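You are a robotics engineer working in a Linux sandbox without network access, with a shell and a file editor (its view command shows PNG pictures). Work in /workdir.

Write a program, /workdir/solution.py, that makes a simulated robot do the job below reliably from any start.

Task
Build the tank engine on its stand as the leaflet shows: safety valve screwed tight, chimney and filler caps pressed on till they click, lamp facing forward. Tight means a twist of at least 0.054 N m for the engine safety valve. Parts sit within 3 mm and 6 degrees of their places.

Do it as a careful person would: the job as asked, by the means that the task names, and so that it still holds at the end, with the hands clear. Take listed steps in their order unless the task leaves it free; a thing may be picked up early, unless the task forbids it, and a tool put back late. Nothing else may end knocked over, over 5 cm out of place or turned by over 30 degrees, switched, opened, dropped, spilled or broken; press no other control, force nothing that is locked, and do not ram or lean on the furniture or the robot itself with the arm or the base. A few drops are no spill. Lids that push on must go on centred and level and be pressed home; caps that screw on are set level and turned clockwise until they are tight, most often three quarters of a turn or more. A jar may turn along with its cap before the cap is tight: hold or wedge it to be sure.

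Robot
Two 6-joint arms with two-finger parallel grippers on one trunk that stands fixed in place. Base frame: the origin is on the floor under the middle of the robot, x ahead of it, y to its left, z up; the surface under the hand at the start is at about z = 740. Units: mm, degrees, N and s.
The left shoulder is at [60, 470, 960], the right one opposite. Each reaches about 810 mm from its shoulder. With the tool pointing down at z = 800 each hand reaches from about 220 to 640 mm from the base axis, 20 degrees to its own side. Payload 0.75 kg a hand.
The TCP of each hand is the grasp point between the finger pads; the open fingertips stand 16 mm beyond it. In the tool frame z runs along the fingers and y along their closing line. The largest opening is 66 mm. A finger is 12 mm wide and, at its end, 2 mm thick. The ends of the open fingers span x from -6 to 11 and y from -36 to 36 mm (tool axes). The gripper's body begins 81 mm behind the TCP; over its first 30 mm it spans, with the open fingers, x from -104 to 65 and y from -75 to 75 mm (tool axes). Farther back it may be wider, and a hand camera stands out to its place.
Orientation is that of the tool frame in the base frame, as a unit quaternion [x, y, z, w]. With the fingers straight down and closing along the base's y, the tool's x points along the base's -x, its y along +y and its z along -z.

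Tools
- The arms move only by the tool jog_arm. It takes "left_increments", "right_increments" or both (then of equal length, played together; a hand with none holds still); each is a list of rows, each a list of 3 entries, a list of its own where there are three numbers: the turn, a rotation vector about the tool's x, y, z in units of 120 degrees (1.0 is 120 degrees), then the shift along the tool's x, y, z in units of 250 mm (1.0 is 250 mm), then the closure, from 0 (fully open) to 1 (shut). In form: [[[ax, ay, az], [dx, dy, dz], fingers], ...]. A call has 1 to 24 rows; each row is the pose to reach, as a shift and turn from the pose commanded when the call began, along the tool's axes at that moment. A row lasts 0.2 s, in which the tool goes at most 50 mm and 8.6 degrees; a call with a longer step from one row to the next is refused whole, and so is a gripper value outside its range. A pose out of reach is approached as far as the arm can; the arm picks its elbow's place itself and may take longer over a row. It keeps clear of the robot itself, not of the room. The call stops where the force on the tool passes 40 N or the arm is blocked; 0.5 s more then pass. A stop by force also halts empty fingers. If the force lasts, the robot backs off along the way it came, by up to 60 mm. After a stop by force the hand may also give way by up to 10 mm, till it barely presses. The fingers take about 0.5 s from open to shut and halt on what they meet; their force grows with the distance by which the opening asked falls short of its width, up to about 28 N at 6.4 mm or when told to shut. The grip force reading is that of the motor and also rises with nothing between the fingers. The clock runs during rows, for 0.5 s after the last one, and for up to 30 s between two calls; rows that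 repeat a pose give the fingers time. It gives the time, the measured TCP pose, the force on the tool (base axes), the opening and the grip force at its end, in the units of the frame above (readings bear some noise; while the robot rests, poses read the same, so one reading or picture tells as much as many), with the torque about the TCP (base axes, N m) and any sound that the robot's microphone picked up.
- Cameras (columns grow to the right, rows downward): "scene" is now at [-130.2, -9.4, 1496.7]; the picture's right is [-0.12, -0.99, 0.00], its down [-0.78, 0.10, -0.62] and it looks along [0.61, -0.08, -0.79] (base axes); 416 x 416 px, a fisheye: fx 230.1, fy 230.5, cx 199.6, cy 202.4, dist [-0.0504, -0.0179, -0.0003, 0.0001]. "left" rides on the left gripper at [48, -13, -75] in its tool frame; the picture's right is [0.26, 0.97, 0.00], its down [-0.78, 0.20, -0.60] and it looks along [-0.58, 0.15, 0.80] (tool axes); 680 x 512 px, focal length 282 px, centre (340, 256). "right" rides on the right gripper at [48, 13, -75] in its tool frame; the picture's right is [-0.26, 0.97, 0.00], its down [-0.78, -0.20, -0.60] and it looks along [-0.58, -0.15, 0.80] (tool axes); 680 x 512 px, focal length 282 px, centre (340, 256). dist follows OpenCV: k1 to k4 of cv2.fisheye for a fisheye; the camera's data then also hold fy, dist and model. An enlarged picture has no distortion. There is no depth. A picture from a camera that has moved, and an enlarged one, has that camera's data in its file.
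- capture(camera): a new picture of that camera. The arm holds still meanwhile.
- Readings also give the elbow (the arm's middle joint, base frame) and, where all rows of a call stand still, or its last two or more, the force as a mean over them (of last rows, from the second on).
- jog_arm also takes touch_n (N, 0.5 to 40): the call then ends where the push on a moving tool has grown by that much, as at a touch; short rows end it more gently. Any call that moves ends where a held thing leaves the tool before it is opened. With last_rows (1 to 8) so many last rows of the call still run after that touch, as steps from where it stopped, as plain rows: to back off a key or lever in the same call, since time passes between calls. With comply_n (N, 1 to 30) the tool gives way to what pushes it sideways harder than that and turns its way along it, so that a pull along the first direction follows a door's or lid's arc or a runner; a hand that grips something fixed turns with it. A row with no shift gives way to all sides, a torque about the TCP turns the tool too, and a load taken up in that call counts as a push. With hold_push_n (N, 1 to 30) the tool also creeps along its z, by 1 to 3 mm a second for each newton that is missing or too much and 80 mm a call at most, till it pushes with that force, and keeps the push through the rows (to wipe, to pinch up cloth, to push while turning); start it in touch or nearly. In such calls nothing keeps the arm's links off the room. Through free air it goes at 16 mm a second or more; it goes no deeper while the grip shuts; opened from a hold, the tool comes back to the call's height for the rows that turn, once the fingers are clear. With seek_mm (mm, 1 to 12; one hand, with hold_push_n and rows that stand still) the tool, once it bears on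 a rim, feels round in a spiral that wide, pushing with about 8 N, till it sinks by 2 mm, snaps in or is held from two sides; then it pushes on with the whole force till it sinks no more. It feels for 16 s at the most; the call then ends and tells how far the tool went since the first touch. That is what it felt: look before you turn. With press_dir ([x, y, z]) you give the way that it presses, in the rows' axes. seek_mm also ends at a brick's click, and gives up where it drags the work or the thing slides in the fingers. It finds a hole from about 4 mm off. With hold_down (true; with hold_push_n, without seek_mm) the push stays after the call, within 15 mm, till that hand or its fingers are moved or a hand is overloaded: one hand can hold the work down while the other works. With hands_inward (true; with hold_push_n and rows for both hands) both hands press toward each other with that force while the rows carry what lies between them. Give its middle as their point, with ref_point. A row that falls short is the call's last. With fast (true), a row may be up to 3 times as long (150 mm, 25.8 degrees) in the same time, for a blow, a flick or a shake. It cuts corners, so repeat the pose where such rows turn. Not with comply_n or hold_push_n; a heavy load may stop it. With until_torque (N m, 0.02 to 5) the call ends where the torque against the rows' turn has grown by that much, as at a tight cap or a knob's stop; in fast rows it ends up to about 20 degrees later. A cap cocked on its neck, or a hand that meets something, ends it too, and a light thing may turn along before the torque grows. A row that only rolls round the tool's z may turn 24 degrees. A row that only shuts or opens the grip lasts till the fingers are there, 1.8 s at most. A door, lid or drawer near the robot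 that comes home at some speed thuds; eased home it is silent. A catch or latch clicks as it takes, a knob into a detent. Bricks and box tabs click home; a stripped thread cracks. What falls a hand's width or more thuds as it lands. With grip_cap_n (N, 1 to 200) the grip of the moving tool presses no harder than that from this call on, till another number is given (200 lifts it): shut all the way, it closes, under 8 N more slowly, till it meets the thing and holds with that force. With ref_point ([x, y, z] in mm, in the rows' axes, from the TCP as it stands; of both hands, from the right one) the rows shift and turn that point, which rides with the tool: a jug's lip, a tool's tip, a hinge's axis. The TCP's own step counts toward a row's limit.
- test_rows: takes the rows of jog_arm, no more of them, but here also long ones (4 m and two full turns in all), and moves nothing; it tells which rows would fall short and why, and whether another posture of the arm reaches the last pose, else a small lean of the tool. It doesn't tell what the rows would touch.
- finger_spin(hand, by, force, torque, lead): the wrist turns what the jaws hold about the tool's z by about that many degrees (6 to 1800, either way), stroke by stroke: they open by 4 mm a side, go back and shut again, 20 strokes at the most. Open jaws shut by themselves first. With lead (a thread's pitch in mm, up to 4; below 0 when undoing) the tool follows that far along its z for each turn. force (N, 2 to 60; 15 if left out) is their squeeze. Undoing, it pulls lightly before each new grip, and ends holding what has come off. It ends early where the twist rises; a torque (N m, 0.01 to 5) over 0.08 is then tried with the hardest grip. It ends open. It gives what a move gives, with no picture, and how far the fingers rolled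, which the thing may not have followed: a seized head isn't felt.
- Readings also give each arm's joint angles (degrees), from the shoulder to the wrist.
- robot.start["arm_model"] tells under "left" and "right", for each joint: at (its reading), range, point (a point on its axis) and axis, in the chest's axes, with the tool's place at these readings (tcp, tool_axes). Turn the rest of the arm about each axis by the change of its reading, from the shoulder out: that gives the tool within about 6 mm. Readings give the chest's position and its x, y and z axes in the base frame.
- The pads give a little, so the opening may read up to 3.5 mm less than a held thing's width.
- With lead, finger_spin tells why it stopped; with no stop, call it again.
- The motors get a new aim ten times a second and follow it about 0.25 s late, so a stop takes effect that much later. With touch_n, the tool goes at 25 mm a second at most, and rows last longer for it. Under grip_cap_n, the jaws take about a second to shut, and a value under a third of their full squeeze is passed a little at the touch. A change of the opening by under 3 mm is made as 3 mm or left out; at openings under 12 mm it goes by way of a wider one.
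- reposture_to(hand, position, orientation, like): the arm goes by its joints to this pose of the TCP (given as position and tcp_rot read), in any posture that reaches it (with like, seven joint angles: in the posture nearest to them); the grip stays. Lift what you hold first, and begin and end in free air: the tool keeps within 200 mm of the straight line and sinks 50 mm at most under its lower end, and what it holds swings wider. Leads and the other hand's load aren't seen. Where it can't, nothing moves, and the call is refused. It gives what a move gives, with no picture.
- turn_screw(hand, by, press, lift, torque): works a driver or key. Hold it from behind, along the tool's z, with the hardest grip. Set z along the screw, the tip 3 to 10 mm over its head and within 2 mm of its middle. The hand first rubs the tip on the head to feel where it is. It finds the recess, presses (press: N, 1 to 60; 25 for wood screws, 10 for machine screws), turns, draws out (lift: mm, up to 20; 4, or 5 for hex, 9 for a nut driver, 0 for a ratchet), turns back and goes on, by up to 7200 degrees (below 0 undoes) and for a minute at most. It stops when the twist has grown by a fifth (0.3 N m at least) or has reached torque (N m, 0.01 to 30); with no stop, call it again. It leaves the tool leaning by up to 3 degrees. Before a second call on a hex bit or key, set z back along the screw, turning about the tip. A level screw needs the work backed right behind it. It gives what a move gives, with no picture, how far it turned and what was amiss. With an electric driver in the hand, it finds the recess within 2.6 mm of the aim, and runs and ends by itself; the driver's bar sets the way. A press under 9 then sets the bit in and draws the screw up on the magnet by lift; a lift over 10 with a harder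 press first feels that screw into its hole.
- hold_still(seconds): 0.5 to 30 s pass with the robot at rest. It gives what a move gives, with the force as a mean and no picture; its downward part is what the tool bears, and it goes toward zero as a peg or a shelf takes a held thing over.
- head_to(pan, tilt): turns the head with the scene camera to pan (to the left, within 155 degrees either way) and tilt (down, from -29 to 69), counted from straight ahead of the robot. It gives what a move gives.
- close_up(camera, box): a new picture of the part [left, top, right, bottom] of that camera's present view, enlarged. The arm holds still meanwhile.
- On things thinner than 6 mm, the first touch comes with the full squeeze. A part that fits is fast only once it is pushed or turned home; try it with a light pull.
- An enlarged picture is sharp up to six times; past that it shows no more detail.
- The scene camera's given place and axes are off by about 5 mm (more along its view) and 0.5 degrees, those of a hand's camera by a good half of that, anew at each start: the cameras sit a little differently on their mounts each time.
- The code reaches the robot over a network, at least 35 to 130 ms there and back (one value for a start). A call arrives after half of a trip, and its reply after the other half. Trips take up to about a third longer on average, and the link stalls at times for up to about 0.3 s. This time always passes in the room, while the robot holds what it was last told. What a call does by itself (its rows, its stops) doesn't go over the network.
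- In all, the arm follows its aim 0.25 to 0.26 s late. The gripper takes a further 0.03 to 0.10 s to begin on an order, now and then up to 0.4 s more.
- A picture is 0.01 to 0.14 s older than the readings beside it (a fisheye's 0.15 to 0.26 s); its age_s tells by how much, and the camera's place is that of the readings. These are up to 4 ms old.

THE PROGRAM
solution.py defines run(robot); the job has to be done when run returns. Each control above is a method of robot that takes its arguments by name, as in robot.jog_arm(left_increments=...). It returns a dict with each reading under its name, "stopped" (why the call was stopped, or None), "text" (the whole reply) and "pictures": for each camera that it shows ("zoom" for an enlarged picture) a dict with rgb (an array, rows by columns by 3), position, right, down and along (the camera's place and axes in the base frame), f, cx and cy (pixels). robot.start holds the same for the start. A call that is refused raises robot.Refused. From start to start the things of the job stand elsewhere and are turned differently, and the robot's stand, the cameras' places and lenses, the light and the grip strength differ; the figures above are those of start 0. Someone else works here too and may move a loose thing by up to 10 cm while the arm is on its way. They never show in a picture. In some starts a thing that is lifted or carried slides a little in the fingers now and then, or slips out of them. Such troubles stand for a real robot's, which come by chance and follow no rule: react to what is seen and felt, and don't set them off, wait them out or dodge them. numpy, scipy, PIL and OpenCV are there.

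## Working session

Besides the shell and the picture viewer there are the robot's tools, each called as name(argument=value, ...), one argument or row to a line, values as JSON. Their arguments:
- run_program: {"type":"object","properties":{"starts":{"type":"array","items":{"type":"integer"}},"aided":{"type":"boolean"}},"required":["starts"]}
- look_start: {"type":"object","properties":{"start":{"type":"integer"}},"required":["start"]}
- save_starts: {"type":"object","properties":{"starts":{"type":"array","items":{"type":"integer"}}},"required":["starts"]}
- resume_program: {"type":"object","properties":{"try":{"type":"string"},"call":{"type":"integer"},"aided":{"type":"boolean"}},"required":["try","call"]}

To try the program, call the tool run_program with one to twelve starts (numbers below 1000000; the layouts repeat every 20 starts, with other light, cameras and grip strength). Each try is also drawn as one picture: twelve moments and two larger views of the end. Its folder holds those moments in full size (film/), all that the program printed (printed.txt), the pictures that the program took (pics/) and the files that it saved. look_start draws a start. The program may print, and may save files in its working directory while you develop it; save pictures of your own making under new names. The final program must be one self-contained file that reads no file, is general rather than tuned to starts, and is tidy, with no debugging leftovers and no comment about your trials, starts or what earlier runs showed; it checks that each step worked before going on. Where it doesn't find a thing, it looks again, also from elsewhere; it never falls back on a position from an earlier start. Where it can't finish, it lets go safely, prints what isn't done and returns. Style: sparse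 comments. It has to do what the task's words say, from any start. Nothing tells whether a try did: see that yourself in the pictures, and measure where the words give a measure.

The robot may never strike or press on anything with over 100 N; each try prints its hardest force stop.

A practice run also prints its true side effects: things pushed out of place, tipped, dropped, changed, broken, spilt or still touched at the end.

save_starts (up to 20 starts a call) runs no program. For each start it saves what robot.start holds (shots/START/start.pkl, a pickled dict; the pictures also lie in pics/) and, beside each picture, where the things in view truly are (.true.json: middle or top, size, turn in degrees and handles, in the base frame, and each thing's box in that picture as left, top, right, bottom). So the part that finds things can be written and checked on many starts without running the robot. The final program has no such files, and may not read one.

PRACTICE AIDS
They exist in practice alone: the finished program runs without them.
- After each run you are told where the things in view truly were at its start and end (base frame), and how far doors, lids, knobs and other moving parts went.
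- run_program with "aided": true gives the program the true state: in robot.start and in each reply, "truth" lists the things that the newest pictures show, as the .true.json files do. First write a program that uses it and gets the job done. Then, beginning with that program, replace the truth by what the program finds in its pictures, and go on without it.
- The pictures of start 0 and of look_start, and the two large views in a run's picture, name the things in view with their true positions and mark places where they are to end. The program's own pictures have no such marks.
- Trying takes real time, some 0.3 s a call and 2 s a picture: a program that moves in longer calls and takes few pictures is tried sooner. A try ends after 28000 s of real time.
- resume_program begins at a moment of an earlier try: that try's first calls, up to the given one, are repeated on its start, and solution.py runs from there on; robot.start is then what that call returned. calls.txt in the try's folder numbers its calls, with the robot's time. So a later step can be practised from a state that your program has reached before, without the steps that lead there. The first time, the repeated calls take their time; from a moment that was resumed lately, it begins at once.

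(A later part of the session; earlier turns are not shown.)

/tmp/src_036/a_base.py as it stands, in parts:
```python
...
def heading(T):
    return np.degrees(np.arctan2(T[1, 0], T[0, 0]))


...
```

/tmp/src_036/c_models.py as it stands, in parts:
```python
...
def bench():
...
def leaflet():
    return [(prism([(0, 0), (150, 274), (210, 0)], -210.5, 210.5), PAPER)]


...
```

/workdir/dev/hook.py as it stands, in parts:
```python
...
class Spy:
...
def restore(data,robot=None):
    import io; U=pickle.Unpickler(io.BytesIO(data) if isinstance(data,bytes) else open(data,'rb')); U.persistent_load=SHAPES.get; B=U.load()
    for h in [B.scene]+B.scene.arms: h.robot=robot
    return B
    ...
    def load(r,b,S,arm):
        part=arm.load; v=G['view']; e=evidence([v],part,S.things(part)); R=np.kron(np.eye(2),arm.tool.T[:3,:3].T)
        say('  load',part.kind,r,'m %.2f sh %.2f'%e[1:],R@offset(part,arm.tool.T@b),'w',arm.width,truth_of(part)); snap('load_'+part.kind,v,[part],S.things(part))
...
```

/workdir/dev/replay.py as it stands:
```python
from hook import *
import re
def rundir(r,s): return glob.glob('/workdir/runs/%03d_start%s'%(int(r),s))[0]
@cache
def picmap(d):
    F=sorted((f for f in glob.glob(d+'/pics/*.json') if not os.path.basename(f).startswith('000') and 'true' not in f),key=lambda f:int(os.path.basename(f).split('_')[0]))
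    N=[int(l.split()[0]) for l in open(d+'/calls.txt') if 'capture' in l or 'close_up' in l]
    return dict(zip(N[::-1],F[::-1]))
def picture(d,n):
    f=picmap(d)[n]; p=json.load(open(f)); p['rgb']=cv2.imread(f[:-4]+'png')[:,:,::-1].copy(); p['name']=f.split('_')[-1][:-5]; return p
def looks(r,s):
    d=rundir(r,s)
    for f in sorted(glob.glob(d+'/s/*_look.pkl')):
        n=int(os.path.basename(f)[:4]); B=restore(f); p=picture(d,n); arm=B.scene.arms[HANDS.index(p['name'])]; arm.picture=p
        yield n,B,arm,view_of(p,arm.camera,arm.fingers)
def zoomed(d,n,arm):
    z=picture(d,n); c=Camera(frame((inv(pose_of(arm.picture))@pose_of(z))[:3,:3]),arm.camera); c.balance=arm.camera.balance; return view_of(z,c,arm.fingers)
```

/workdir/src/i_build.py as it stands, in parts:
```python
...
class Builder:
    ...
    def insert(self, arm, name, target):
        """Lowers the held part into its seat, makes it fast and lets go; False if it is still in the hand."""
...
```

```bash
cd /workdir; cat src/d_vision.py; sed -n 120,200p src/c_models.py; ls runs | tail -30; ls runs/036_start64 | head; ls runs/036_start64/s | head
```

```text
from c_models import *


# ---------------------------------------------------------------- pictures

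TONE_AXES = np.array([[0.3, 0.5, 0.2], [1.5, -1.5, 0], [0.75, 0.75, -1.5]], np.float32)
BOARD_RGB, TABLE_RGB, CREAM_RGB = np.float32([(150, 156, 138), (208, 178, 127), (216, 208, 190)])
# Each paint is a mixture of Gaussians in tone: weight, mean and the lower triangle of the covariance's root.
PAINTS = {
    WOOD: [(0.88, 5.25, 0.21, 0.54, 0.13, -0.01, 0.04, -0.02, 0.03, 0.05),
           (0.12, 4.59, 0.3, 0.69, 0.22, 0, 0.04, 0.01, 0.05, 0.07)],
    BOARD: [(0.97, 5.1, -0.05, 0.14, 0.13, 0, 0.02, 0, 0, 0.03),
            (0.03, 4.36, -0.04, 0.15, 0.35, -0.01, 0.04, 0.01, 0.01, 0.04)],
    SLATE: [(1, 4.98, -0.03, -0.02, 0.21, 0.01, 0.03, 0, 0.01, 0.04)],
    PAPER: [(1, 5.4, 0.03, 0.08, 0.18, 0, 0.04, 0, 0.02, 0.05)],
    YELLOW: [(1, 4.88, 0.34, 1.78, 0.24, -0.04, 0.04, 0.02, 0.04, 0.2)],
    GREEN: [(0.67, 4.46, -0.76, 0.19, 0.27, 0.03, 0.19, -0.03, 0, 0.05),
            (0.33, 4.18, -0.51, 0.36, 0.25, 0.05, 0.19, 0.07, 0.07, 0.09)],
    BLACK: [(0.58, 4.34, 0.02, 0.05, 0.32, 0, 0.03, -0.01, 0, 0.04),
            (0.27, 3.82, 0.01, 0.13, 0.29, 0.03, 0.07, 0.02, 0.03, 0.06),
            (0.15, 3.94, 0.16, 0.34, 0.24, 0.03, 0.07, 0.05, 0.1, 0.07)],
    RED: [(0.88, 4.06, 1.27, 0.85, 0.15, 0.03, 0.28, 0.02, 0.14, 0.05),
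          (0.12, 4.51, 0.97, 0.71, 0.41, -0.21, 0.3, -0.23, 0.16, 0.06)],
    BLUE: [(1, 4.47, -0.61, -0.96, 0.19, -0.02, 0.13, 0, 0.11, 0.05)],
    BRASS: [(0.65, 4.93, 0.26, 1.14, 0.17, 0.01, 0.05, -0.04, 0.03, 0.07),
            (0.19, 5.36, 0.13, 0.68, 0.19, -0.06, 0.05, -0.22, 0.15, 0.12),
            (0.16, 4.73, 0.43, 1.45, 0.17, 0, 0.06, 0.02, 0.08, 0.08)],
    COPPER: [(0.76, 4.85, 0.57, 0.89, 0.24, -0.08, 0.09, -0.12, 0.08, 0.07),
             (0.24, 4.38, 0.52, 0.98, 0.23, -0.03, 0.16, 0, 0.03, 0.13)],
    STEEL: [(0.73, 5.03, 0, 0.05, 0.35, 0.01, 0.03, 0, 0.03, 0.06),
            (0.27, 4.87, 0.06, 0.26, 0.15, 0.03, 0.1, 0.04, 0.14, 0.06)],
    WHITE: [(0.89, 5.19, 0.04, 0.16, 0.25, -0.01, 0.03, -0.04, 0.01, 0.04),
            (0.11, 4.97, 0.09, 0.26, 0.16, 0.01, 0.04, 0, 0.04, 0.04)],
    CREAM: [(1, 5.41, 0.05, 0.17, 0.11, 0, 0.03, -0.01, 0.01, 0.04)],
    SPOKES: [(0.78, 4.06, 1.12, 0.76, 0.25, -0.05, 0.23, -0.02, 0.13, 0.06),
             (0.22, 3.79, 0.63, 0.51, 0.2, 0.01, 0.36, 0.01, 0.22, 0.08)],
}


def tone(rgb):
    """Log brightness and two opponent colours."""
    return np.log(rgb + np.float32(16)) @ TONE_AXES.T


def paint_table():
    """For each paint and each of 64^3 colours, how well they agree, from 0 to 1."""
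    tones = tone(np.indices((64, 64, 64), np.float32).reshape(3, -1).T * 4 + 2)
    density = np.zeros((len(PAINTS), len(tones)), np.float32)
    for paint, mixture in PAINTS.items():
        for weight, *numbers in mixture:
            root = np.zeros((3, 3))
            root[np.tril_indices(3)] = numbers[3:]
            far = np.sum(((tones - numbers[:3]) @ np.linalg.inv(root).T) ** 2, 1)
            density[paint] += weight / np.linalg.det(root) * (1 + far / 12) ** -7.5
    density /= density + 0.08 * density.max(0) + 1
    coal, dim = np.maximum(density[BLACK], 0.45 * density[GREEN]), np.interp(tones[:, 0], [4.4, 5], [0.8, 0.25])
    return np.vstack([density, coal, dim], dtype=np.float32)


PAINT_TABLE = paint_table()


def shade(rgb):
    r, g, b = np.moveaxis(np.minimum(rgb, 255).astype(np.int32) >> 2, -1, 0)
    return r << 12 | g << 6 | b


def paint_chance(rgb, paint):
    return np.where(paint < 0, 0.5, PAINT_TABLE[paint, shade(rgb)])


class Camera(Body):
    def __init__(self, local, carrier=None):
        super().__init__("camera", None, local, carrier)
        self.balance = np.ones(3, np.float32)


class View:
    """A pinhole picture, the camera that took it and what else stood in its way."""

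    def __init__(self, rgb, f, centre, camera, screens=()):
        self.levels, self.f, self.centre = [rgb], f, np.array(centre, float)
        self.camera, self.screens = camera, list(screens)
        self.size = np.array(rgb.shape[1::-1])

    @property
    def eye(self):
        return self.camera.T[:3, 3]

    def frozen(self):
        """The same view, no longer moving with the hand."""
        camera = Camera(self.camera.T)
        camera.balance = self.camera.balance
        return View(self.levels[0], self.f, self.centre, camera, [body.at(body.T) for body in self.screens])

    def shows(self, body, others):
        """The share of a body that is in the picture and not hidden."""
        points = apply(body.T, body.shape.skin(60)[0])
        return np.mean(self.holds(self.project(points), 8) & in_sight(self.eye, points, [*others, *self.screens], 3))

    def project(self, points):
        T = self.camera.T
        c = (points - T[:3, 3]) @ T[:3, :3]
        return c[..., :2] / np.maximum(c[..., 2:], 1e-3) * self.f + self.centre

    def rays(self, uv):
        flat = (np.asarray(uv, float) - self.centre) / self.f
        return unit(np.insert(flat, 2, 1, -1) @ self.camera.T[:3, :3].T)

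    def holds(self, uv, margin=2):
        return np.all((uv > margin) & (uv < self.size - margin), -1)

    def colours(self, uv, step=1.0):
        """Colours at a grid of pixels that lie about a step apart; what is overexposed is taken for cream."""
        level = int(np.clip(np.log2(step * 1.2), 0, 4))
        while len(self.levels) <= level:
            self.levels.append(cv2.pyrDown(self.levels[-1]))
        at = ((uv - 0.5) / 2 ** level).astype(np.float32).reshape(len(uv), -1, 2)
        raw = cv2.remap(self.levels[level], at, None, cv2.INTER_LINEAR, borderMode=cv2.BORDER_REPLICATE).reshape(-1, 3)
        rgb, glaring = raw * self.camera.balance, np.flatnonzero(raw[:, 1] > 238)
        cream = np.minimum(np.max(rgb[glaring] / CREAM_RGB, 1, keepdims=True), 1.1) * CREAM_RGB
        rgb[glaring] += np.clip((raw[glaring] - np.float32(238)) / 12, 0, 1) * (cream - rgb[glaring])
        return rgb.reshape(uv.shape[:-1] + (3,))


# ---------------------------------------------------------------- fitting bodies to the edges in pictures

class Edges(namedtuple("Edges", "offsets weights step noise worth")):
    """For each sample of an outline, the likeliest edges across it in a picture."""

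    def chances(self, moved, blur):
        width = np.maximum(blur * self.step, 1.3 * self.noise)
        return self.weights * np.exp(-0.5 * ((self.offsets - moved[..., None]) / width[:, None]) ** 2)

    def match(self, moved, blur):
        """The likely offset of each sample's edge, and the belief in it, once the samples have moved."""
        chances = self.chances(moved, blur)
        total = chances.sum(-1)
        return np.sum(chances * self.offsets, -1) / (total + 1e-12), total / (total + 0.06)


class Outline:
    """Even samples of the edges that a body shows to a camera."""

    def __init__(self, body, view, others, count):
        shape, T = body.shape, body.T
        eye = apply(inv(T), view.eye)
        start, run = shape.segments[:, 0], shape.segments[:, 1] - shape.segments[:, 0]
        facing = np.einsum("nkj,nj->nk", shape.sides, eye - start) > 0
        k = np.flatnonzero(np.where(shape.sharp, facing.any(1), facing[:, 0] != facing[:, 1]))
        k = k[view.holds(view.project(apply(T, start[k] + run[k] / 2)))]
        ray = start[k] - eye
        length = np.cumsum(norm(np.cross(run[k], ray)) / np.sum(ray * ray, 1))
        total = length[-1] if len(k) else 0
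        count = min(count, int(total * view.f / 2))
        place = (np.arange(count) + 0.5) / max(count, 1) * total
        i = np.searchsorted(length, place)
        k, share = k[i], 1 - (length[i] - place) / np.diff(length, prepend=0)[i]
        points = start[k] + run[k] * share[:, None] + shape.inset[k]
        across = unit(np.cross(run[k], points - eye))
        across *= np.where(np.einsum("nkj,nj->n", shape.sides[k], across) < 0, -1, 1)[:, None]
        distance = norm(points - eye)
        both = points - shape.inset[k] + across * np.array([-0.1, 0.1])[:, None, None]
        hit, face = (x.reshape(2, -1) for x in shape.cast(eye, both.reshape(-1, 3)))
        paints = np.where(face < 0, -1, shape.face_paints[face])
        behind = (hit[1] - 1) * distance
        flush = np.sum(shape.face_normals[face[0]] * shape.face_normals[face[1]], 1) > 0.75
        seam = flush & (paints[0] == paints[1]) & (behind < 1.5)
        keep = np.flatnonzero((behind > -1) & (face[0] >= 0) & ~seam & (paints != COAL).all(0))
        points = apply(T, points[keep])
        hit, paint = first_hit(view.eye, apply(T, both[1, keep]), others)
        beyond = (hit - 1) * distance[keep]
        outer = np.where(beyond < behind[keep], paint, paints[1, keep])
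        clear = (beyond > -1) & view.holds(view.project(points), 3)
        keep = keep[clear]
        self.body, self.view, self.segment, self.share = body, view, k[keep], share[keep]
        self.points, self.across, self.distance = points[clear], across[keep] @ T[:3, :3].T, distance[keep]
        self.inner, self.outer = paints[0, keep], outer[clear]
        self.spacing = total / max(count, 1) * self.distance

    def search(self, reach):
        """Looks across each sample for the three likeliest edges: their offsets (mm) and weights."""
        view, n = self.view, len(self.points)
        uv = view.project(self.points)
        sideways = view.project(self.points + 0.1 * self.across) * 10 - uv * 10
        tangent = unit(np.cross(self.across, self.points - view.eye))
        lengthways = view.project(self.points + 0.1 * tangent) * 10 - uv * 10
        pixel = 1 / norm(sideways)
        step = np.maximum(reach * self.distance / np.median(self.distance) / 10, 0.7 * pixel)
        grid = (uv[:, None, None] + np.arange(-14, 15)[:, None] * (sideways * step[:, None])[:, None, None]
                + np.array([-1.5, 0, 1.5])[:, None, None] * (lengthways * step[:, None])[:, None, None])
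        rgb = view.colours(grid, np.median(step / pixel))
        mean = (rgb[:, 0] + rgb[:, 1] + rgb[:, 2]) / 3
        line = mean @ TONE_AXES.T
        slope = norm(line[:, 4:] + 2 * line[:, 3:-1] - 2 * line[:, 1:-3] - line[:, :-4]) / 3
        skew = norm((rgb[:, 2, 3:-3] - rgb[:, 0, 3:-3]) @ TONE_AXES.T) * 0.8
        before, here, after = slope[:, :-2], slope[:, 1:-1], slope[:, 2:]
        faint = 0.055 * (line[:, :-6, 0] + line[:, 6:, 0] + 40)
        weight = (here > before) * (here >= after) * here ** 2 / (here ** 2 + faint ** 2)
        weight *= (here ** 2 / (here ** 2 + skew ** 2 + 1e-9)) ** 2 * view.holds(grid[:, 1, 3:-3])
        own = paint_chance(mean, self.inner[:, None])
        weight *= (0.2 + 0.8 * own[:, :-6]) * (1 - 0.7 * own[:, 6:] * (self.inner != self.outer)[:, None])
        best = np.arange(n)[:, None], np.argsort(-weight, 1)[:, :3]
        fine = (before - after)[best] / np.minimum(2 * (before - 2 * here + after)[best], -1e-9)
        self.edges = Edges((best[1] - 11 + np.clip(fine, -1, 1)) * step[:, None], weight[best], step,
                           np.hypot(0.1, np.maximum(0.4 * pixel, 0.3 * step)),
                           np.minimum(self.spacing / 3, 1) * np.minimum(0.7 / pixel, 1) ** 3)
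        return self

    def borne_out(self, blur=1.0):
        """The length of the edges that lie where they should."""
        return self.spacing @ self.edges.match(np.zeros(len(self.points)), blur)[1]

    def lever(self, body):
        """How far the samples move across for a shift (mm) and a turn (degrees) of a body."""
        sign = self.body.rides_on(body) - self.view.camera.rides_on(body)
        return sign * np.hstack([self.across, np.radians(np.cross(self.points - body.middle, self.across))])


def leeway(shift_mm, turn_deg, axes=np.eye(3)):
    """Covariance of a pose, from spreads along some axes."""
    basis = np.kron(np.eye(2), axes)
    return basis @ np.diag(np.r_[np.broadcast_to(shift_mm, 3), np.broadcast_to(turn_deg, 3)] ** 2.0) @ basis.T


def offset(body, T):
    """Shift of a body's middle, and its turn, from another pose of it."""
    return np.r_[body.middle - body.at(T).middle, rotvec(body.T[:3, :3] @ T[:3, :3].T)]


def nudge(body, change):
    body.T = shift(change[:3]) @ turned(body.T, rot(change[3:]), body.middle)


def outlines(views, seen, others, reach, count):
    found = []
    for view in views:
        for body in seen:
            screens = [b for b in (*seen, *others, *view.screens) if b is not body]
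            line = Outline(body, view, screens, count)
            if len(line.points) > 5:
                found.append(line.search(reach))
    return found


def fit(views, seen, free, others=(), reaches=(4, 2, 1), count=260, homes=None, guesses=0):
    """Moves the free bodies, each within its leeway, till the edges of the seen ones lie on those in the views.

    Of so many guesses the best are followed up. Returns the covariance of each free body's pose."""
    bodies = list(free)
    homes = {body: body.local for body in bodies} | (homes or {})
    spread = block_diag(*[free[body] for body in bodies])
    prior = np.linalg.inv(spread)
    for reach in reaches:
        lines = outlines(views, seen, others, reach, count)
        if not lines:
            break
        edges = Edges(*[np.concatenate([getattr(line.edges, name) for line in lines]) for name in Edges._fields])
        lever = np.vstack([np.hstack([line.lever(body) for body in bodies]) for line in lines])
        away = np.concatenate([offset(b, b.carrier.T @ homes[b] if b.carrier else homes[b]) for b in bodies])

        def merit(changes, blur):
            seen_so = np.log(edges.chances(changes @ lever.T, blur).sum(-1) + 0.06) @ edges.worth
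            return seen_so - 0.5 * np.sum((changes + away) @ prior * (changes + away), -1)

        changes = np.zeros((1, len(prior)))
        if guesses:
            tries = 1.5 * RANDOM.multivariate_normal(np.zeros(len(prior)), spread, guesses) - away
            changes = np.vstack([changes, tries[np.argsort(-merit(tries, 2.5))[:11]]])
        for blur in (5, 3.5, 2.5, 1.7, 1.2, 0.8, 0.8)[2 if guesses else 0:]:
            offsets, belief = edges.match(changes @ lever.T, blur)
            pulls = lever.T * (belief * edges.worth / (edges.noise ** 2 + (0.5 * blur * edges.step) ** 2))[:, None]
            normals = prior + pulls @ lever
            changes = np.linalg.solve(normals, pulls @ offsets[..., None] - (prior @ away)[:, None])[..., 0]
        best, guesses = np.argmax(merit(changes, 1)), 0
        spread = np.linalg.inv(normals[best])
        for k, body in enumerate(bodies):
            nudge(body, changes[best, 6 * k:6 * k + 6])
    return {body: spread[6 * k:6 * k + 6, 6 * k:6 * k + 6] for k, body in enumerate(bodies)}


def edge_support(views, seen, others):
    """The share of some bodies' edges that the pictures bear out."""
    lines = outlines(views, seen, others, 1.2, 200)
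    return sum(line.borne_out(1.5) for line in lines) / (sum(line.spacing.sum() for line in lines) + 1e-9)


Evidence = namedtuple("Evidence", "total match share")


def evidence(views, body, others):
    """How much speaks for a body at its pose, how well it matches (0 to 1) and how much of it is in sight."""
    points, normals, piece, area = body.shape.skin(1500)
    points, normals, paints = apply(body.T, points), normals @ body.T[:3, :3].T, body.shape.paints[piece]
    total, painted, edged, share = 0.0, np.zeros(2), np.zeros(2), 0.0
    for view in views:
        screens = [b for b in (*others, *view.screens) if b is not body]
        facing = np.sum(normals * unit(view.eye - points), 1)
        i = np.flatnonzero(facing > 0.15)
        i = i[in_sight(view.eye, points[i], [body])]
        hit, behind = first_hit(view.eye, points[i], screens)
        uv = view.project(points[i])
        weight = facing[i] * area * (hit > 1 - 1.5 / norm(points[i] - view.eye)) * view.holds(uv)
        share = max(share, weight.sum() / (facing[i].sum() * area + 1e-9))
        if weight.sum() == 0:
            continue
        rgb = view.colours(uv[:, None])[:, 0]
        own = paint_chance(rgb, paints[i])
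        rare = (np.bincount(paints[i], facing[i]) / facing[i].sum() + 0.03)[paints[i]] ** -0.5
        total += weight * rare @ (own - 0.5 * paint_chance(rgb, behind) - 0.35) / 3
        painted += weight @ own, weight.sum()
        for line in outlines([view], [body], screens, 1.2, 300):
            total += line.borne_out() - 0.4 * line.spacing.sum()
            edged += line.borne_out(), line.spacing.sum()
    return Evidence(total, np.sqrt(painted[0] * edged[0] / (painted[1] * edged[1] + 1e-9)), share)


def bunker():
    return [(box(-9.25, 9.25, -30.0, 30.0, 0, 36.0), GREEN), (box(-8, 8, -29, 29, 36.0, 39.5), COAL)] + holes(3.2, (0, 18), (0, -18))


def gas_tank():
    return [(lathe([(12.0, 0), (12.75, 0.8), (12.75, 38.0), (8.5, 43.0)]), BLUE),
            (lathe([(2.8, 43.0), (2.8, 48.9)], sides=12), BLUE)] + holes(3.2, (0, 0))


def cab():
    pieces = []
    for s in SIDES:
        y = s * 41.5, s * 44.0
        pieces += [(box(s * 20.0, s * 22.5, -44.0, 44.0, 0, 84.0), GREEN), (box(-20.0, 20.0, *y, 0, 41.8), GREEN),
                   (box(-20.0, 20.0, *y, 76.0, 84.0), GREEN), (box(-20.0, 20.0, s * 28.0, s * 41.5, 0, 5.2), BLACK),
                   (box(-14.5, 14.5, s * 41.5, s * 45.0, 41.8, 42.8), BRASS),
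                   (box(s * 19.9, s * 20.0, -41.5, 41.5, 0, 80), DIM), (box(-20.0, 20.0, s * 41.4, s * 41.5, 0, 41.8), DIM)]
        for e in SIDES:
            pieces += [(box(e * 14.5, e * 20.0, *y, 41.8, 76.0), GREEN),
                       (lathe([(10.1, s * 19.6), (10.1, s * 22.9)], (0, e * 27.0, 66.0), "x", 20), BRASS)]
    return pieces


def roof():
    arch = [(y, 6.2 + 1.3 + 7.2 * (1 - (y / 48.0) ** 2)) for y in np.linspace(-48.0, 48.0, 11)]
    return [(prism(arch + [(-48.0, 6.2), (48.0, 6.2)], -26.5, 26.5, "x"), CREAM),
            (box(-8.9, 8.9, -8.9, 8.9, 14, 24.8), BLACK), (box(-18, 18, -40, 40, 0, 6.2), BLACK)]


def cap():
    return [(lathe([(7.5, 0), (7.5, 10.4), (6.5, 12.2)], sides=24), BRASS),
            (lathe([(6.5, 12.2), (6.5, 12.2 + 1 / 8)], sides=24), BRASS)] + holes(4.6, (0, 0))


def chimney():
    return [(lathe([(12.0, 0), (12.0, 0.7), (7.75, 6.6)]), BLACK), (lathe([(7.75, 6.6), (7.75, 37.8)], sides=24), BLACK),
            (lathe([(7.75, 37.8), (10.8, 42.6), (10.8, 45.5)]), COPPER), (lathe([(8.95, 45.5), (8.95, 48.0)]), COPPER)]


def finger():
    """The finger on the tool's +y side, shut."""
    blade = np.vstack([box(-2.2, 7.8, 0.05, 1.45, 17.0, 17.0), box(-23.8, 20.1, 6.0, 29.5, -45.5, -45.5)])
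    base = [(-23.8, -45.5), (20.1, -45.5), (19.0, -57.5), (19.0, -80), (-6.1, -80), (-25.1, -53.5)]
    return [(blade, BLACK), (lathe([(8.8, 6.7), (8.8, 25.3)], (18.5, 0, -49.8), "y", 24), BLACK),
            (prism(base, 6.3, 25.3), BLACK)]


def palm():
    return [(box(-27, 37, -77.5, 77.5, -108, -77), BLACK), (box(35, 72, -30, 30, -100, -63.5), BLACK),
            (prism([(-25, -108), (-25, -135), (-68, -147), (-108, -128), (-98, -102)], -28, 28), BLACK),
            (box(-34, 34, -34, 34, -235, -108), BLACK)]


def shroud():
    """More than all that a hand may hide."""
    return [(np.vstack([box(-20, 25, -50, 50, 30, 30), box(-45, 85, -95, 95, -150, -60)]), BLACK),
            (box(-130, 50, -50, 50, -250, -80), BLACK)]


def platform():
    """What the robot keeps its hands away from, in its base frame."""
    return [(box(-100, 205, -700, 700, 700, 858), BLACK)]


MODELS = {"wheelset": wheelset, "chassis": chassis, "toolbox": toolbox, "tank": tank, "lamp": lamp,
          "smokebox": smokebox, "boiler": boiler, "valve": valve, "sand dome": sand_dome, "steam dome": steam_dome,
          "bunker": bunker, "gas tank": gas_tank, "cab": cab, "roof": roof, "cap": cap, "chimney": chimney,
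          "bench": bench, "table": table, "leaflet": leaflet, "finger": finger, "palm": palm,
          "shroud": shroud, "platform": platform}
SHAPES = {kind: Shape(model(), 0 if kind == "finger" else 0.15) for kind, model in MODELS.items()}
SHAPES["board"], SHAPES["fixtures"] = Shape(bench()[:1]), Shape(bench()[1:])
SHAPES["other finger"] = Shape([(corners * [1, -1, 1], paint) for corners, paint in finger()])

# Large and telling parts come first: what they explain can't be taken for a small one.
KIT = {"chassis": 1, "cab": 1, "boiler": 1, "tank": 2, "roof": 1, "smokebox": 1, "bunker": 1, "gas tank": 1, "wheelset": 2,
       "chimney": 1, "steam dome": 1, "toolbox": 1, "sand dome": 1, "valve": 1, "lamp": 1, "cap": 2}
WEIGHTS = {"chassis": 0.64, "boiler": 0.45, "smokebox": 0.3, "wheelset": 0.14, "cab": 0.15, "tank": 0.1, "bunker": 0.1, "gas tank": 0.08}
ROUND = ("gas tank", "chimney", "steam dome", "sand dome", "valve", "cap")
TWO_WAY = ("toolbox", "bunker", "cab", "roof")
032_start35
032_start36
032_start38
032_start39
033_start29
034_start41
034_start43
034_start44
034_start45
034_start47
034_start49
034_start50
034_start52
034_start53
034_start54
034_start56
034_start57
035_start49
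036_start60
036_start61
036_start63
036_start64
036_start65
036_start66
036_start69
036_start73
036_start74
036_start76
036_start77
036_start78
calls.txt
film
film.png
o
pics
printed.txt
s
solution.py
trace.txt
watchdog.txt
0018_look.pkl
0020_look.pkl
0022_look.pkl
0025_look.pkl
0027_look.pkl
0029_look.pkl
0032_look.pkl
0038_look.pkl
0042_look.pkl
0046_look.pkl
```

```bash
cd /workdir; python3 - <<'E'
import json,glob
for s in range(20):
    t=json.load(open('/workdir/shots/%d/pics/000_scene.true.json'%s))['things']
    print(s,[(x['name'],x['centre'],x['yaw'],x['size']) for x in t if x['name'] not in ('wheelset','side tank') and ('leaf' in x['name'] or 'stand' in x['name'] or 'table' in x['name'] or 'board' in x['name'])])
print(set(x['name'] for x in t))
E
ls runs/036_start64/o | head; sed -n 20,40p src/c_models.py; cat dev/hook.py
```

```text
0 []
1 []
2 []
3 []
4 []
5 []
6 []
7 []
8 []
9 []
10 []
11 []
12 []
13 []
14 []
15 []
16 []
17 []
18 []
19 []
{'smokebox', 'steam dome', 'engine boiler', 'sand dome', 'wheelset', 'coal bunker', 'engine safety valve', 'cab roof', 'gas tank', 'side tank', 'footplate toolbox', 'engine cab', 'head lamp', 'engine chassis'}
0016_parts.jpg
0018_look.jpg
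0020_look.jpg
0022_look.jpg
0025_look.jpg
0027_look.jpg
0029_look.jpg
0032_look.jpg
0033_exam_chassis.jpg
0034_exam_boiler.jpg
        pieces += [(box(-112.0, 112.0, s * 23.0, s * 28.7, 8.0, 16.0), STEEL),
                   (box(s * 112.0, s * 124.0, -15.0, 15.0, 8.0, 33.8) + [2, 0, 0], WOOD)]
        for x, way in ((45.0, 1), (45.0, -1), (-45.0, 1), (-45.0, -1)):
            wedge = [(x + way * 6.8, 16.0), (x + way * 21.0, 16.0), (x + way * 21.0, 24.0), (x + way * 17.8, 24.0)]
            pieces.append((prism(wedge, s * 22.8, s * 28.9), YELLOW))
    for x in (230.0, 315.0):
        for y in (119.0, 171.0):
            pieces.append((box(x - 21.0, x + 21.0, y - 3.0, y + 3.0, 0, 3.0), WOOD))
            for s in SIDES:
                wedge = [(x + s * 6.8, 3.0), (x + s * 21.0, 3.0), (x + s * 21.0, 11.1), (x + s * 17.8, 11.1)]
                pieces.append((prism(wedge, y - 3.0, y + 3.0), WOOD))
    return pieces


def table():
    return [(box(-625, 625, -560, 240, -39, -9), WOOD)]


def leaflet():
    return [(prism([(0, 0), (150, 274), (210, 0)], -210.5, 210.5), PAPER)]

"""logging wrappers for development runs"""
import sys; sys.path.insert(0,'/workdir/dev')
from dv import *
import i_build, g_scene, f_arm, e_search, h_plan
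from i_build import *
class Spy:
    def __init__(s,robot,n=0): s.r=robot; s.n=n; s.start=robot.start; s.Refused=robot.Refused; s.truth={}; s.t=0; s.texts=[]
    def __getattr__(s,name):
        f=getattr(s.r,name)
        def call(**k):
            s.n+=1; r=f(**k); s.t=r.get('time_s',s.t); t=r.get('truth') or []
            s.seen=t['things'] if isinstance(t,dict) else t
            extra=[l for l in r['text'].split('\n') if l and not l.startswith(('left','right','time','chest','head','stops so','truth','pic','The pic'))]
            if extra and name not in('capture','close_up'): say('   !',name,str(extra)[:400])
            if name not in('capture','close_up'): s.texts.append((s.n,r['text']))
            return r
        return call
G={}
def say(*a):
    print('%d %.0fs'%(G['spy'].n,G['spy'].t),*[np.round(x,1).tolist() if isinstance(x,np.ndarray) else '%.2f'%x if isinstance(x,float) else x for x in a],file=G['f'],flush=True)
def wrap(cls,name,after,before=None):
    f=getattr(cls,name)
    def g(*a,**k):
        b=before(*a,**k) if before else None; r=f(*a,**k); after(r,b,*a,**k); return r
    setattr(cls,name,g)
def snap(tag,view,bodies,others):
    os.makedirs('o',exist_ok=True); im=draw(view,bodies,others,count=400)
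    cv2.imwrite('o/%04d_%s.jpg'%(G['spy'].n,tag.replace(' ','')),im[:,:,::-1],[1,88])
def state(B):
    spy=B.scene.robot; holders=[B.scene]+B.scene.arms
    for h in holders: h.robot=None
    keep=[(a.picture,a.reply) for a in B.scene.arms]
    for a in B.scene.arms: a.picture=None; a.reply={k:v for k,v in a.reply.items() if k!='pictures'}
    import io; buf=io.BytesIO(); P=pickle.Pickler(buf); ids={id(v):k for k,v in SHAPES.items()}
    P.persistent_id=lambda o: ids.get(id(o)); P.dump(B)
    for h in holders: h.robot=spy
    for a,(p,r) in zip(B.scene.arms,keep): a.picture,a.reply=p,r
    return buf.getvalue()
def restore(data,robot=None):
    import io; U=pickle.Unpickler(io.BytesIO(data) if isinstance(data,bytes) else open(data,'rb')); U.persistent_load=SHAPES.get; B=U.load()
    for h in [B.scene]+B.scene.arms: h.robot=robot
    return B
def keep(B,tag):
    os.makedirs('s',exist_ok=True); open('s/%04d_%s.pkl'%(G['spy'].n,tag.replace(' ','')),'wb').write(state(B))
def truth_of(part):
    X=[x for x in getattr(G['spy'],'seen',[]) if NAMES.get(x['name'])==part.kind]
    if not X: return ''
    x=min(X,key=lambda x:norm(part.middle-x['centre'])); return 'truth-me %s t%s y%s'%((x['centre']-part.middle).round(1).tolist(),x['tilt'],x['yaw'])
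def install(robot,n=0,pics=True):
    import traceback
    spy=G['spy']=Spy(robot,n); G['f']=open('trace.txt','w') if pics else sys.stdout; i_build.print=lambda *a:say('>>>',*a)
    if G.get('done'): return spy
    G['done']=1
    def rec(r,b,arm,*a,**k): G['view']=r
    wrap(Arm,'close_up',rec)
    def looked(r,b,S,arm,*a,**k):
        G['view']=r; d=offset(arm.tool,b)
        if norm(d[:3])>.8 or norm(d[3:])>.3: say('   look',arm.hand,d)
        elif norm(d)==0: say('   look',arm.hand,'NOT LOCATED')
        snap('look',r,[S.bench]+S.built+S.loose+arm.fingers,[]); keep(G['B'],'look')
    def exam(r,T,S,arm,view,part):
        v=G['view']; e=evidence([v],part,S.things(part))
        say('  exam',part.kind,r,'m %.2f sh %.2f'%e[1:],np.r_[part.middle-part.at(T).middle,misturn(part.kind,T,part.T)],'up %.2f'%part.T[2,2],'riv',[round(float(h)) for h,_ in part.rivals],truth_of(part)); snap('exam_'+part.kind,v,[part],S.things(part))
    def load(r,b,S,arm):
        part=arm.load; v=G['view']; e=evidence([v],part,S.things(part)); R=np.kron(np.eye(2),arm.tool.T[:3,:3].T)
        say('  load',part.kind,r,'m %.2f sh %.2f'%e[1:],R@offset(part,arm.tool.T@b),'w',arm.width,truth_of(part)); snap('load_'+part.kind,v,[part],S.things(part))
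    def seated(r,b,B,arm,part,name):
        v=G['view']; e=evidence([v],part,B.scene.things(part)); d=inv(B.seat_pose(name))@nearest_twin(part.kind,part.T,B.seat_pose(name))
        say('SEATED' if r else 'NOT SEATED',name,'m %.2f'%e.match,d[:3,3],rotvec(d[:3,:3]),'hd %.0f'%heading(part.T),'views',len(part.sights),truth_of(part),'cpu %.0f'%time.process_time(),'wall %.0f'%(time.time()-T0)); snap('seat_'+name,v,[part],B.scene.things(part))
    if pics:
        wrap(Scene,'look',looked,lambda S,arm,*a,**k:arm.tool.T)
        wrap(Scene,'confirm',exam,lambda S,arm,view,part:part.T); wrap(Scene,'look_at_load',load,lambda S,arm:arm.load.local)
        wrap(Builder,'seated',seated); wrap(Builder,'adopt',lambda r,b,B,part,name:(say('FITTED',name),keep(B,'after_'+name)))
        wrap(Scene,'find_parts',lambda r,b,S,v,*a,**k:(say('found',[p.kind for p in r],'missing',S.missing()),snap('parts',v,[S.bench]+S.loose,[]) if r else 0))
    def leg(r,b,P,*a,**k):
        say(' plan',P.part.kind,*(('none',) if r is None else (r.arm.hand,'cost',r.cost,'final' if r.final else 'stage %s'%r.target[:3,3].round(),'tilts %.0f %.0f'%(angle((r.source@r.grasp)[:3,2],-UP),angle((r.target@r.grasp)[:3,2],-UP)),'w',float(r.width))),'%.1fs'%(time.process_time()-b))
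    wrap(Planner,'first_leg',leg,lambda *a,**k:time.process_time()); wrap(Planner,'in_place',leg,lambda *a,**k:time.process_time())
    wrap(Arm,'follow',lambda r,b,arm,*a,**k:say('    follow',arm.load and arm.load.kind,(forward(arm.hand,arm.q)-forward(arm.hand,arm.intent))[:3,3],'q3 %.0f'%arm.q[2],'F %.0f'%norm(np.array(arm.reply[arm.hand+'_force']))))
    wrap(Arm,'settle',lambda r,b,arm,T,way,pts,*a,**k:say('   settle',arm.short_of(T,pts),'calls',G['spy'].n-b),lambda *a,**k:G['spy'].n)
    wrap(Arm,'creep',lambda r,b,arm,T,p,*a,**k:say('    creep',-arm.short_of(T,p),rotvec(arm.tool.T[:3,:3]@T[:3,:3].T),'F %.0f'%norm(np.array(arm.reply[arm.hand+'_force']))))
    wrap(Arm,'stir',lambda r,b,arm,T,p:say('   STIR',r,-arm.short_of(T,p),'calls',G['spy'].n-b),lambda *a:G['spy'].n)
    wrap(Scene,'relieve',lambda r,b,S,arm:say('   RELIEVE',b,arm.q,overload(arm.hand,b,arm.payload),overload(arm.hand,arm.q,arm.payload)),lambda S,arm:arm.q)
    wrap(Arm,'press',lambda r,b,arm,way,p:say('   press',arm.clicked,-arm.short_of(b[0],p),'calls',G['spy'].n-b[1]),lambda arm,*a:(arm.tool.T,G['spy'].n))
    wrap(Arm,'grip',lambda r,b,arm,o,**k:say('    grip',float(o),'w',arm.width,'f',arm.reply[arm.hand+'_grip_force'],(arm.tool.T-b)[:3,3]),lambda arm,*a,**k:arm.tool.T)
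    adv=Builder.advance
    def advance(B,*a):
        try: return adv(B,*a)
        except Setback: raise
        except Exception: say('BUG',traceback.format_exc()[-700:]); raise
    Builder.advance=advance
    return spy
T0=time.time()
```

```bash
cd /workdir; cat > /tmp/t6.py <<'E'
import sys; sys.path.insert(0,'/workdir/dev')
from replay import *
for d in sorted(glob.glob('/workdir/runs/03[246]_start*')):
    s=int(d.split('start')[1])
    try: B=restore(sorted(glob.glob(d+'/s/*_look.pkl'))[0])
    except Exception as e: print(s,e); continue
    S=B.scene; L=inv(S.bench.T)@S.leaflet.T
    print(s,s%20,'bench',S.bench.T[:2,3].round(),'%.1f'%heading(S.bench.T),'leaf',S.leaflet.T[:2,3].round(),'rel',L[:2,3].round(),'%.1f'%heading(L))
E
python3 /tmp/t6.py; cat runs/036_start64/printed.txt | head; ls runs/036_start64/film
```

```text
20 0 bench [ 522. -182.] 89.8 leaf [ 741. -197.] rel [ -14. -219.] -82.1
23 3 bench [523. -33.] 90.1 leaf [735. -53.] rel [ -20. -212.] -82.4
24 4 bench [ 484. -133.] 90.1 leaf [ 654. -133.] rel [  -0. -171.] -90.6
26 6 bench [487.  14.] 90.0 leaf [705. -14.] rel [ -28. -218.] -90.7
27 7 bench [540.  25.] 90.1 leaf [730.   8.] rel [ -17. -190.] -92.0
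29 9 bench [528. -77.] 90.4 leaf [ 738. -131.] rel [ -55. -209.] -94.1
30 10 bench [475. -28.] 89.8 leaf [671. -82.] rel [ -54. -196.] -85.2
32 12 bench [539.  20.] 89.9 leaf [744.  25.] rel [   5. -205.] -101.5
35 15 bench [481. -22.] 90.2 leaf [ 683. -104.] rel [ -83. -202.] -90.9
36 16 bench [533. -82.] 89.8 leaf [735. -73.] rel [  10. -202.] -95.9
38 18 bench [ 479. -122.] 90.4 leaf [ 692. -114.] rel [   7. -213.] -89.9
39 19 bench [481.  61.] 89.5 leaf [700.  54.] rel [  -4. -219.] -88.5
41 1 bench [532. -75.] 90.1 leaf [744. -87.] rel [ -13. -212.] -95.7
43 3 bench [533. -33.] 90.3 leaf [745. -51.] rel [ -20. -212.] -82.4
44 4 bench [ 482. -131.] 90.2 leaf [ 698. -176.] rel [ -46. -216.] -74.6
45 5 bench [484.  76.] 90.1 leaf [696.  84.] rel [   8. -212.] -97.4
47 7 bench [530.  14.] 90.0 leaf [720.  -3.] rel [ -17. -190.] -92.0
49 9 bench [526. -86.] 89.6 leaf [ 735. -142.] rel [ -55. -209.] -94.1
50 10 bench [484. -25.] 90.5 leaf [681. -77.] rel [ -54. -196.] -85.2
52 12 bench [534.  22.] 90.0 leaf [704.  17.] rel [  -5. -170.] -87.9
53 13 bench [473.  67.] 89.7 leaf [686. 119.] rel [  53. -213.] -84.5
54 14 bench [ 532. -179.] 90.1 leaf [ 747. -211.] rel [ -33. -214.] -96.2
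56 16 bench [525. -77.] 90.3 leaf [726. -66.] rel [  10. -202.] -95.9
57 17 bench [526. -80.] 90.0 leaf [695. -81.] rel [  -1. -169.] -90.1
60 0 bench [ 524. -184.] 90.0 leaf [ 743. -199.] rel [ -14. -219.] -82.1
61 1 bench [532. -72.] 90.0 leaf [744. -86.] rel [ -13. -212.] -95.7
63 3 bench [531. -32.] 90.1 leaf [742. -52.] rel [ -20. -212.] -82.4
64 4 bench [ 479. -130.] 90.3 leaf [ 692. -147.] rel [ -18. -213.] -88.3
65 5 bench [484.  69.] 90.0 leaf [696.  77.] rel [   8. -212.] -97.3
66 6 bench [487.  19.] 90.1 leaf [705.  -8.] rel [ -28. -218.] -90.7
69 9 bench [530. -80.] 90.2 leaf [ 740. -135.] rel [ -55. -210.] -94.1
73 13 bench [473.  71.] 90.4 leaf [686. 126.] rel [  53. -213.] -84.4
74 14 bench [ 532. -174.] 90.2 leaf [ 747. -205.] rel [ -32. -214.] -96.2
76 16 bench [532. -76.] 90.0 leaf [733. -66.] rel [  10. -201.] -95.9
77 17 bench [538. -82.] 90.1 leaf [708. -83.] rel [  -0. -169.] -90.1
78 18 bench [ 486. -127.] 90.4 leaf [ 698. -119.] rel [   7. -213.] -89.9
00_0s.png
01_112s.png
02_235s.png
03_652s.png
04_961s.png
05_1369s.png
06_1713s.png
07_2302s.png
08_2687s.png
09_3179s.png
10_3378s.png
11_3615s.png
```

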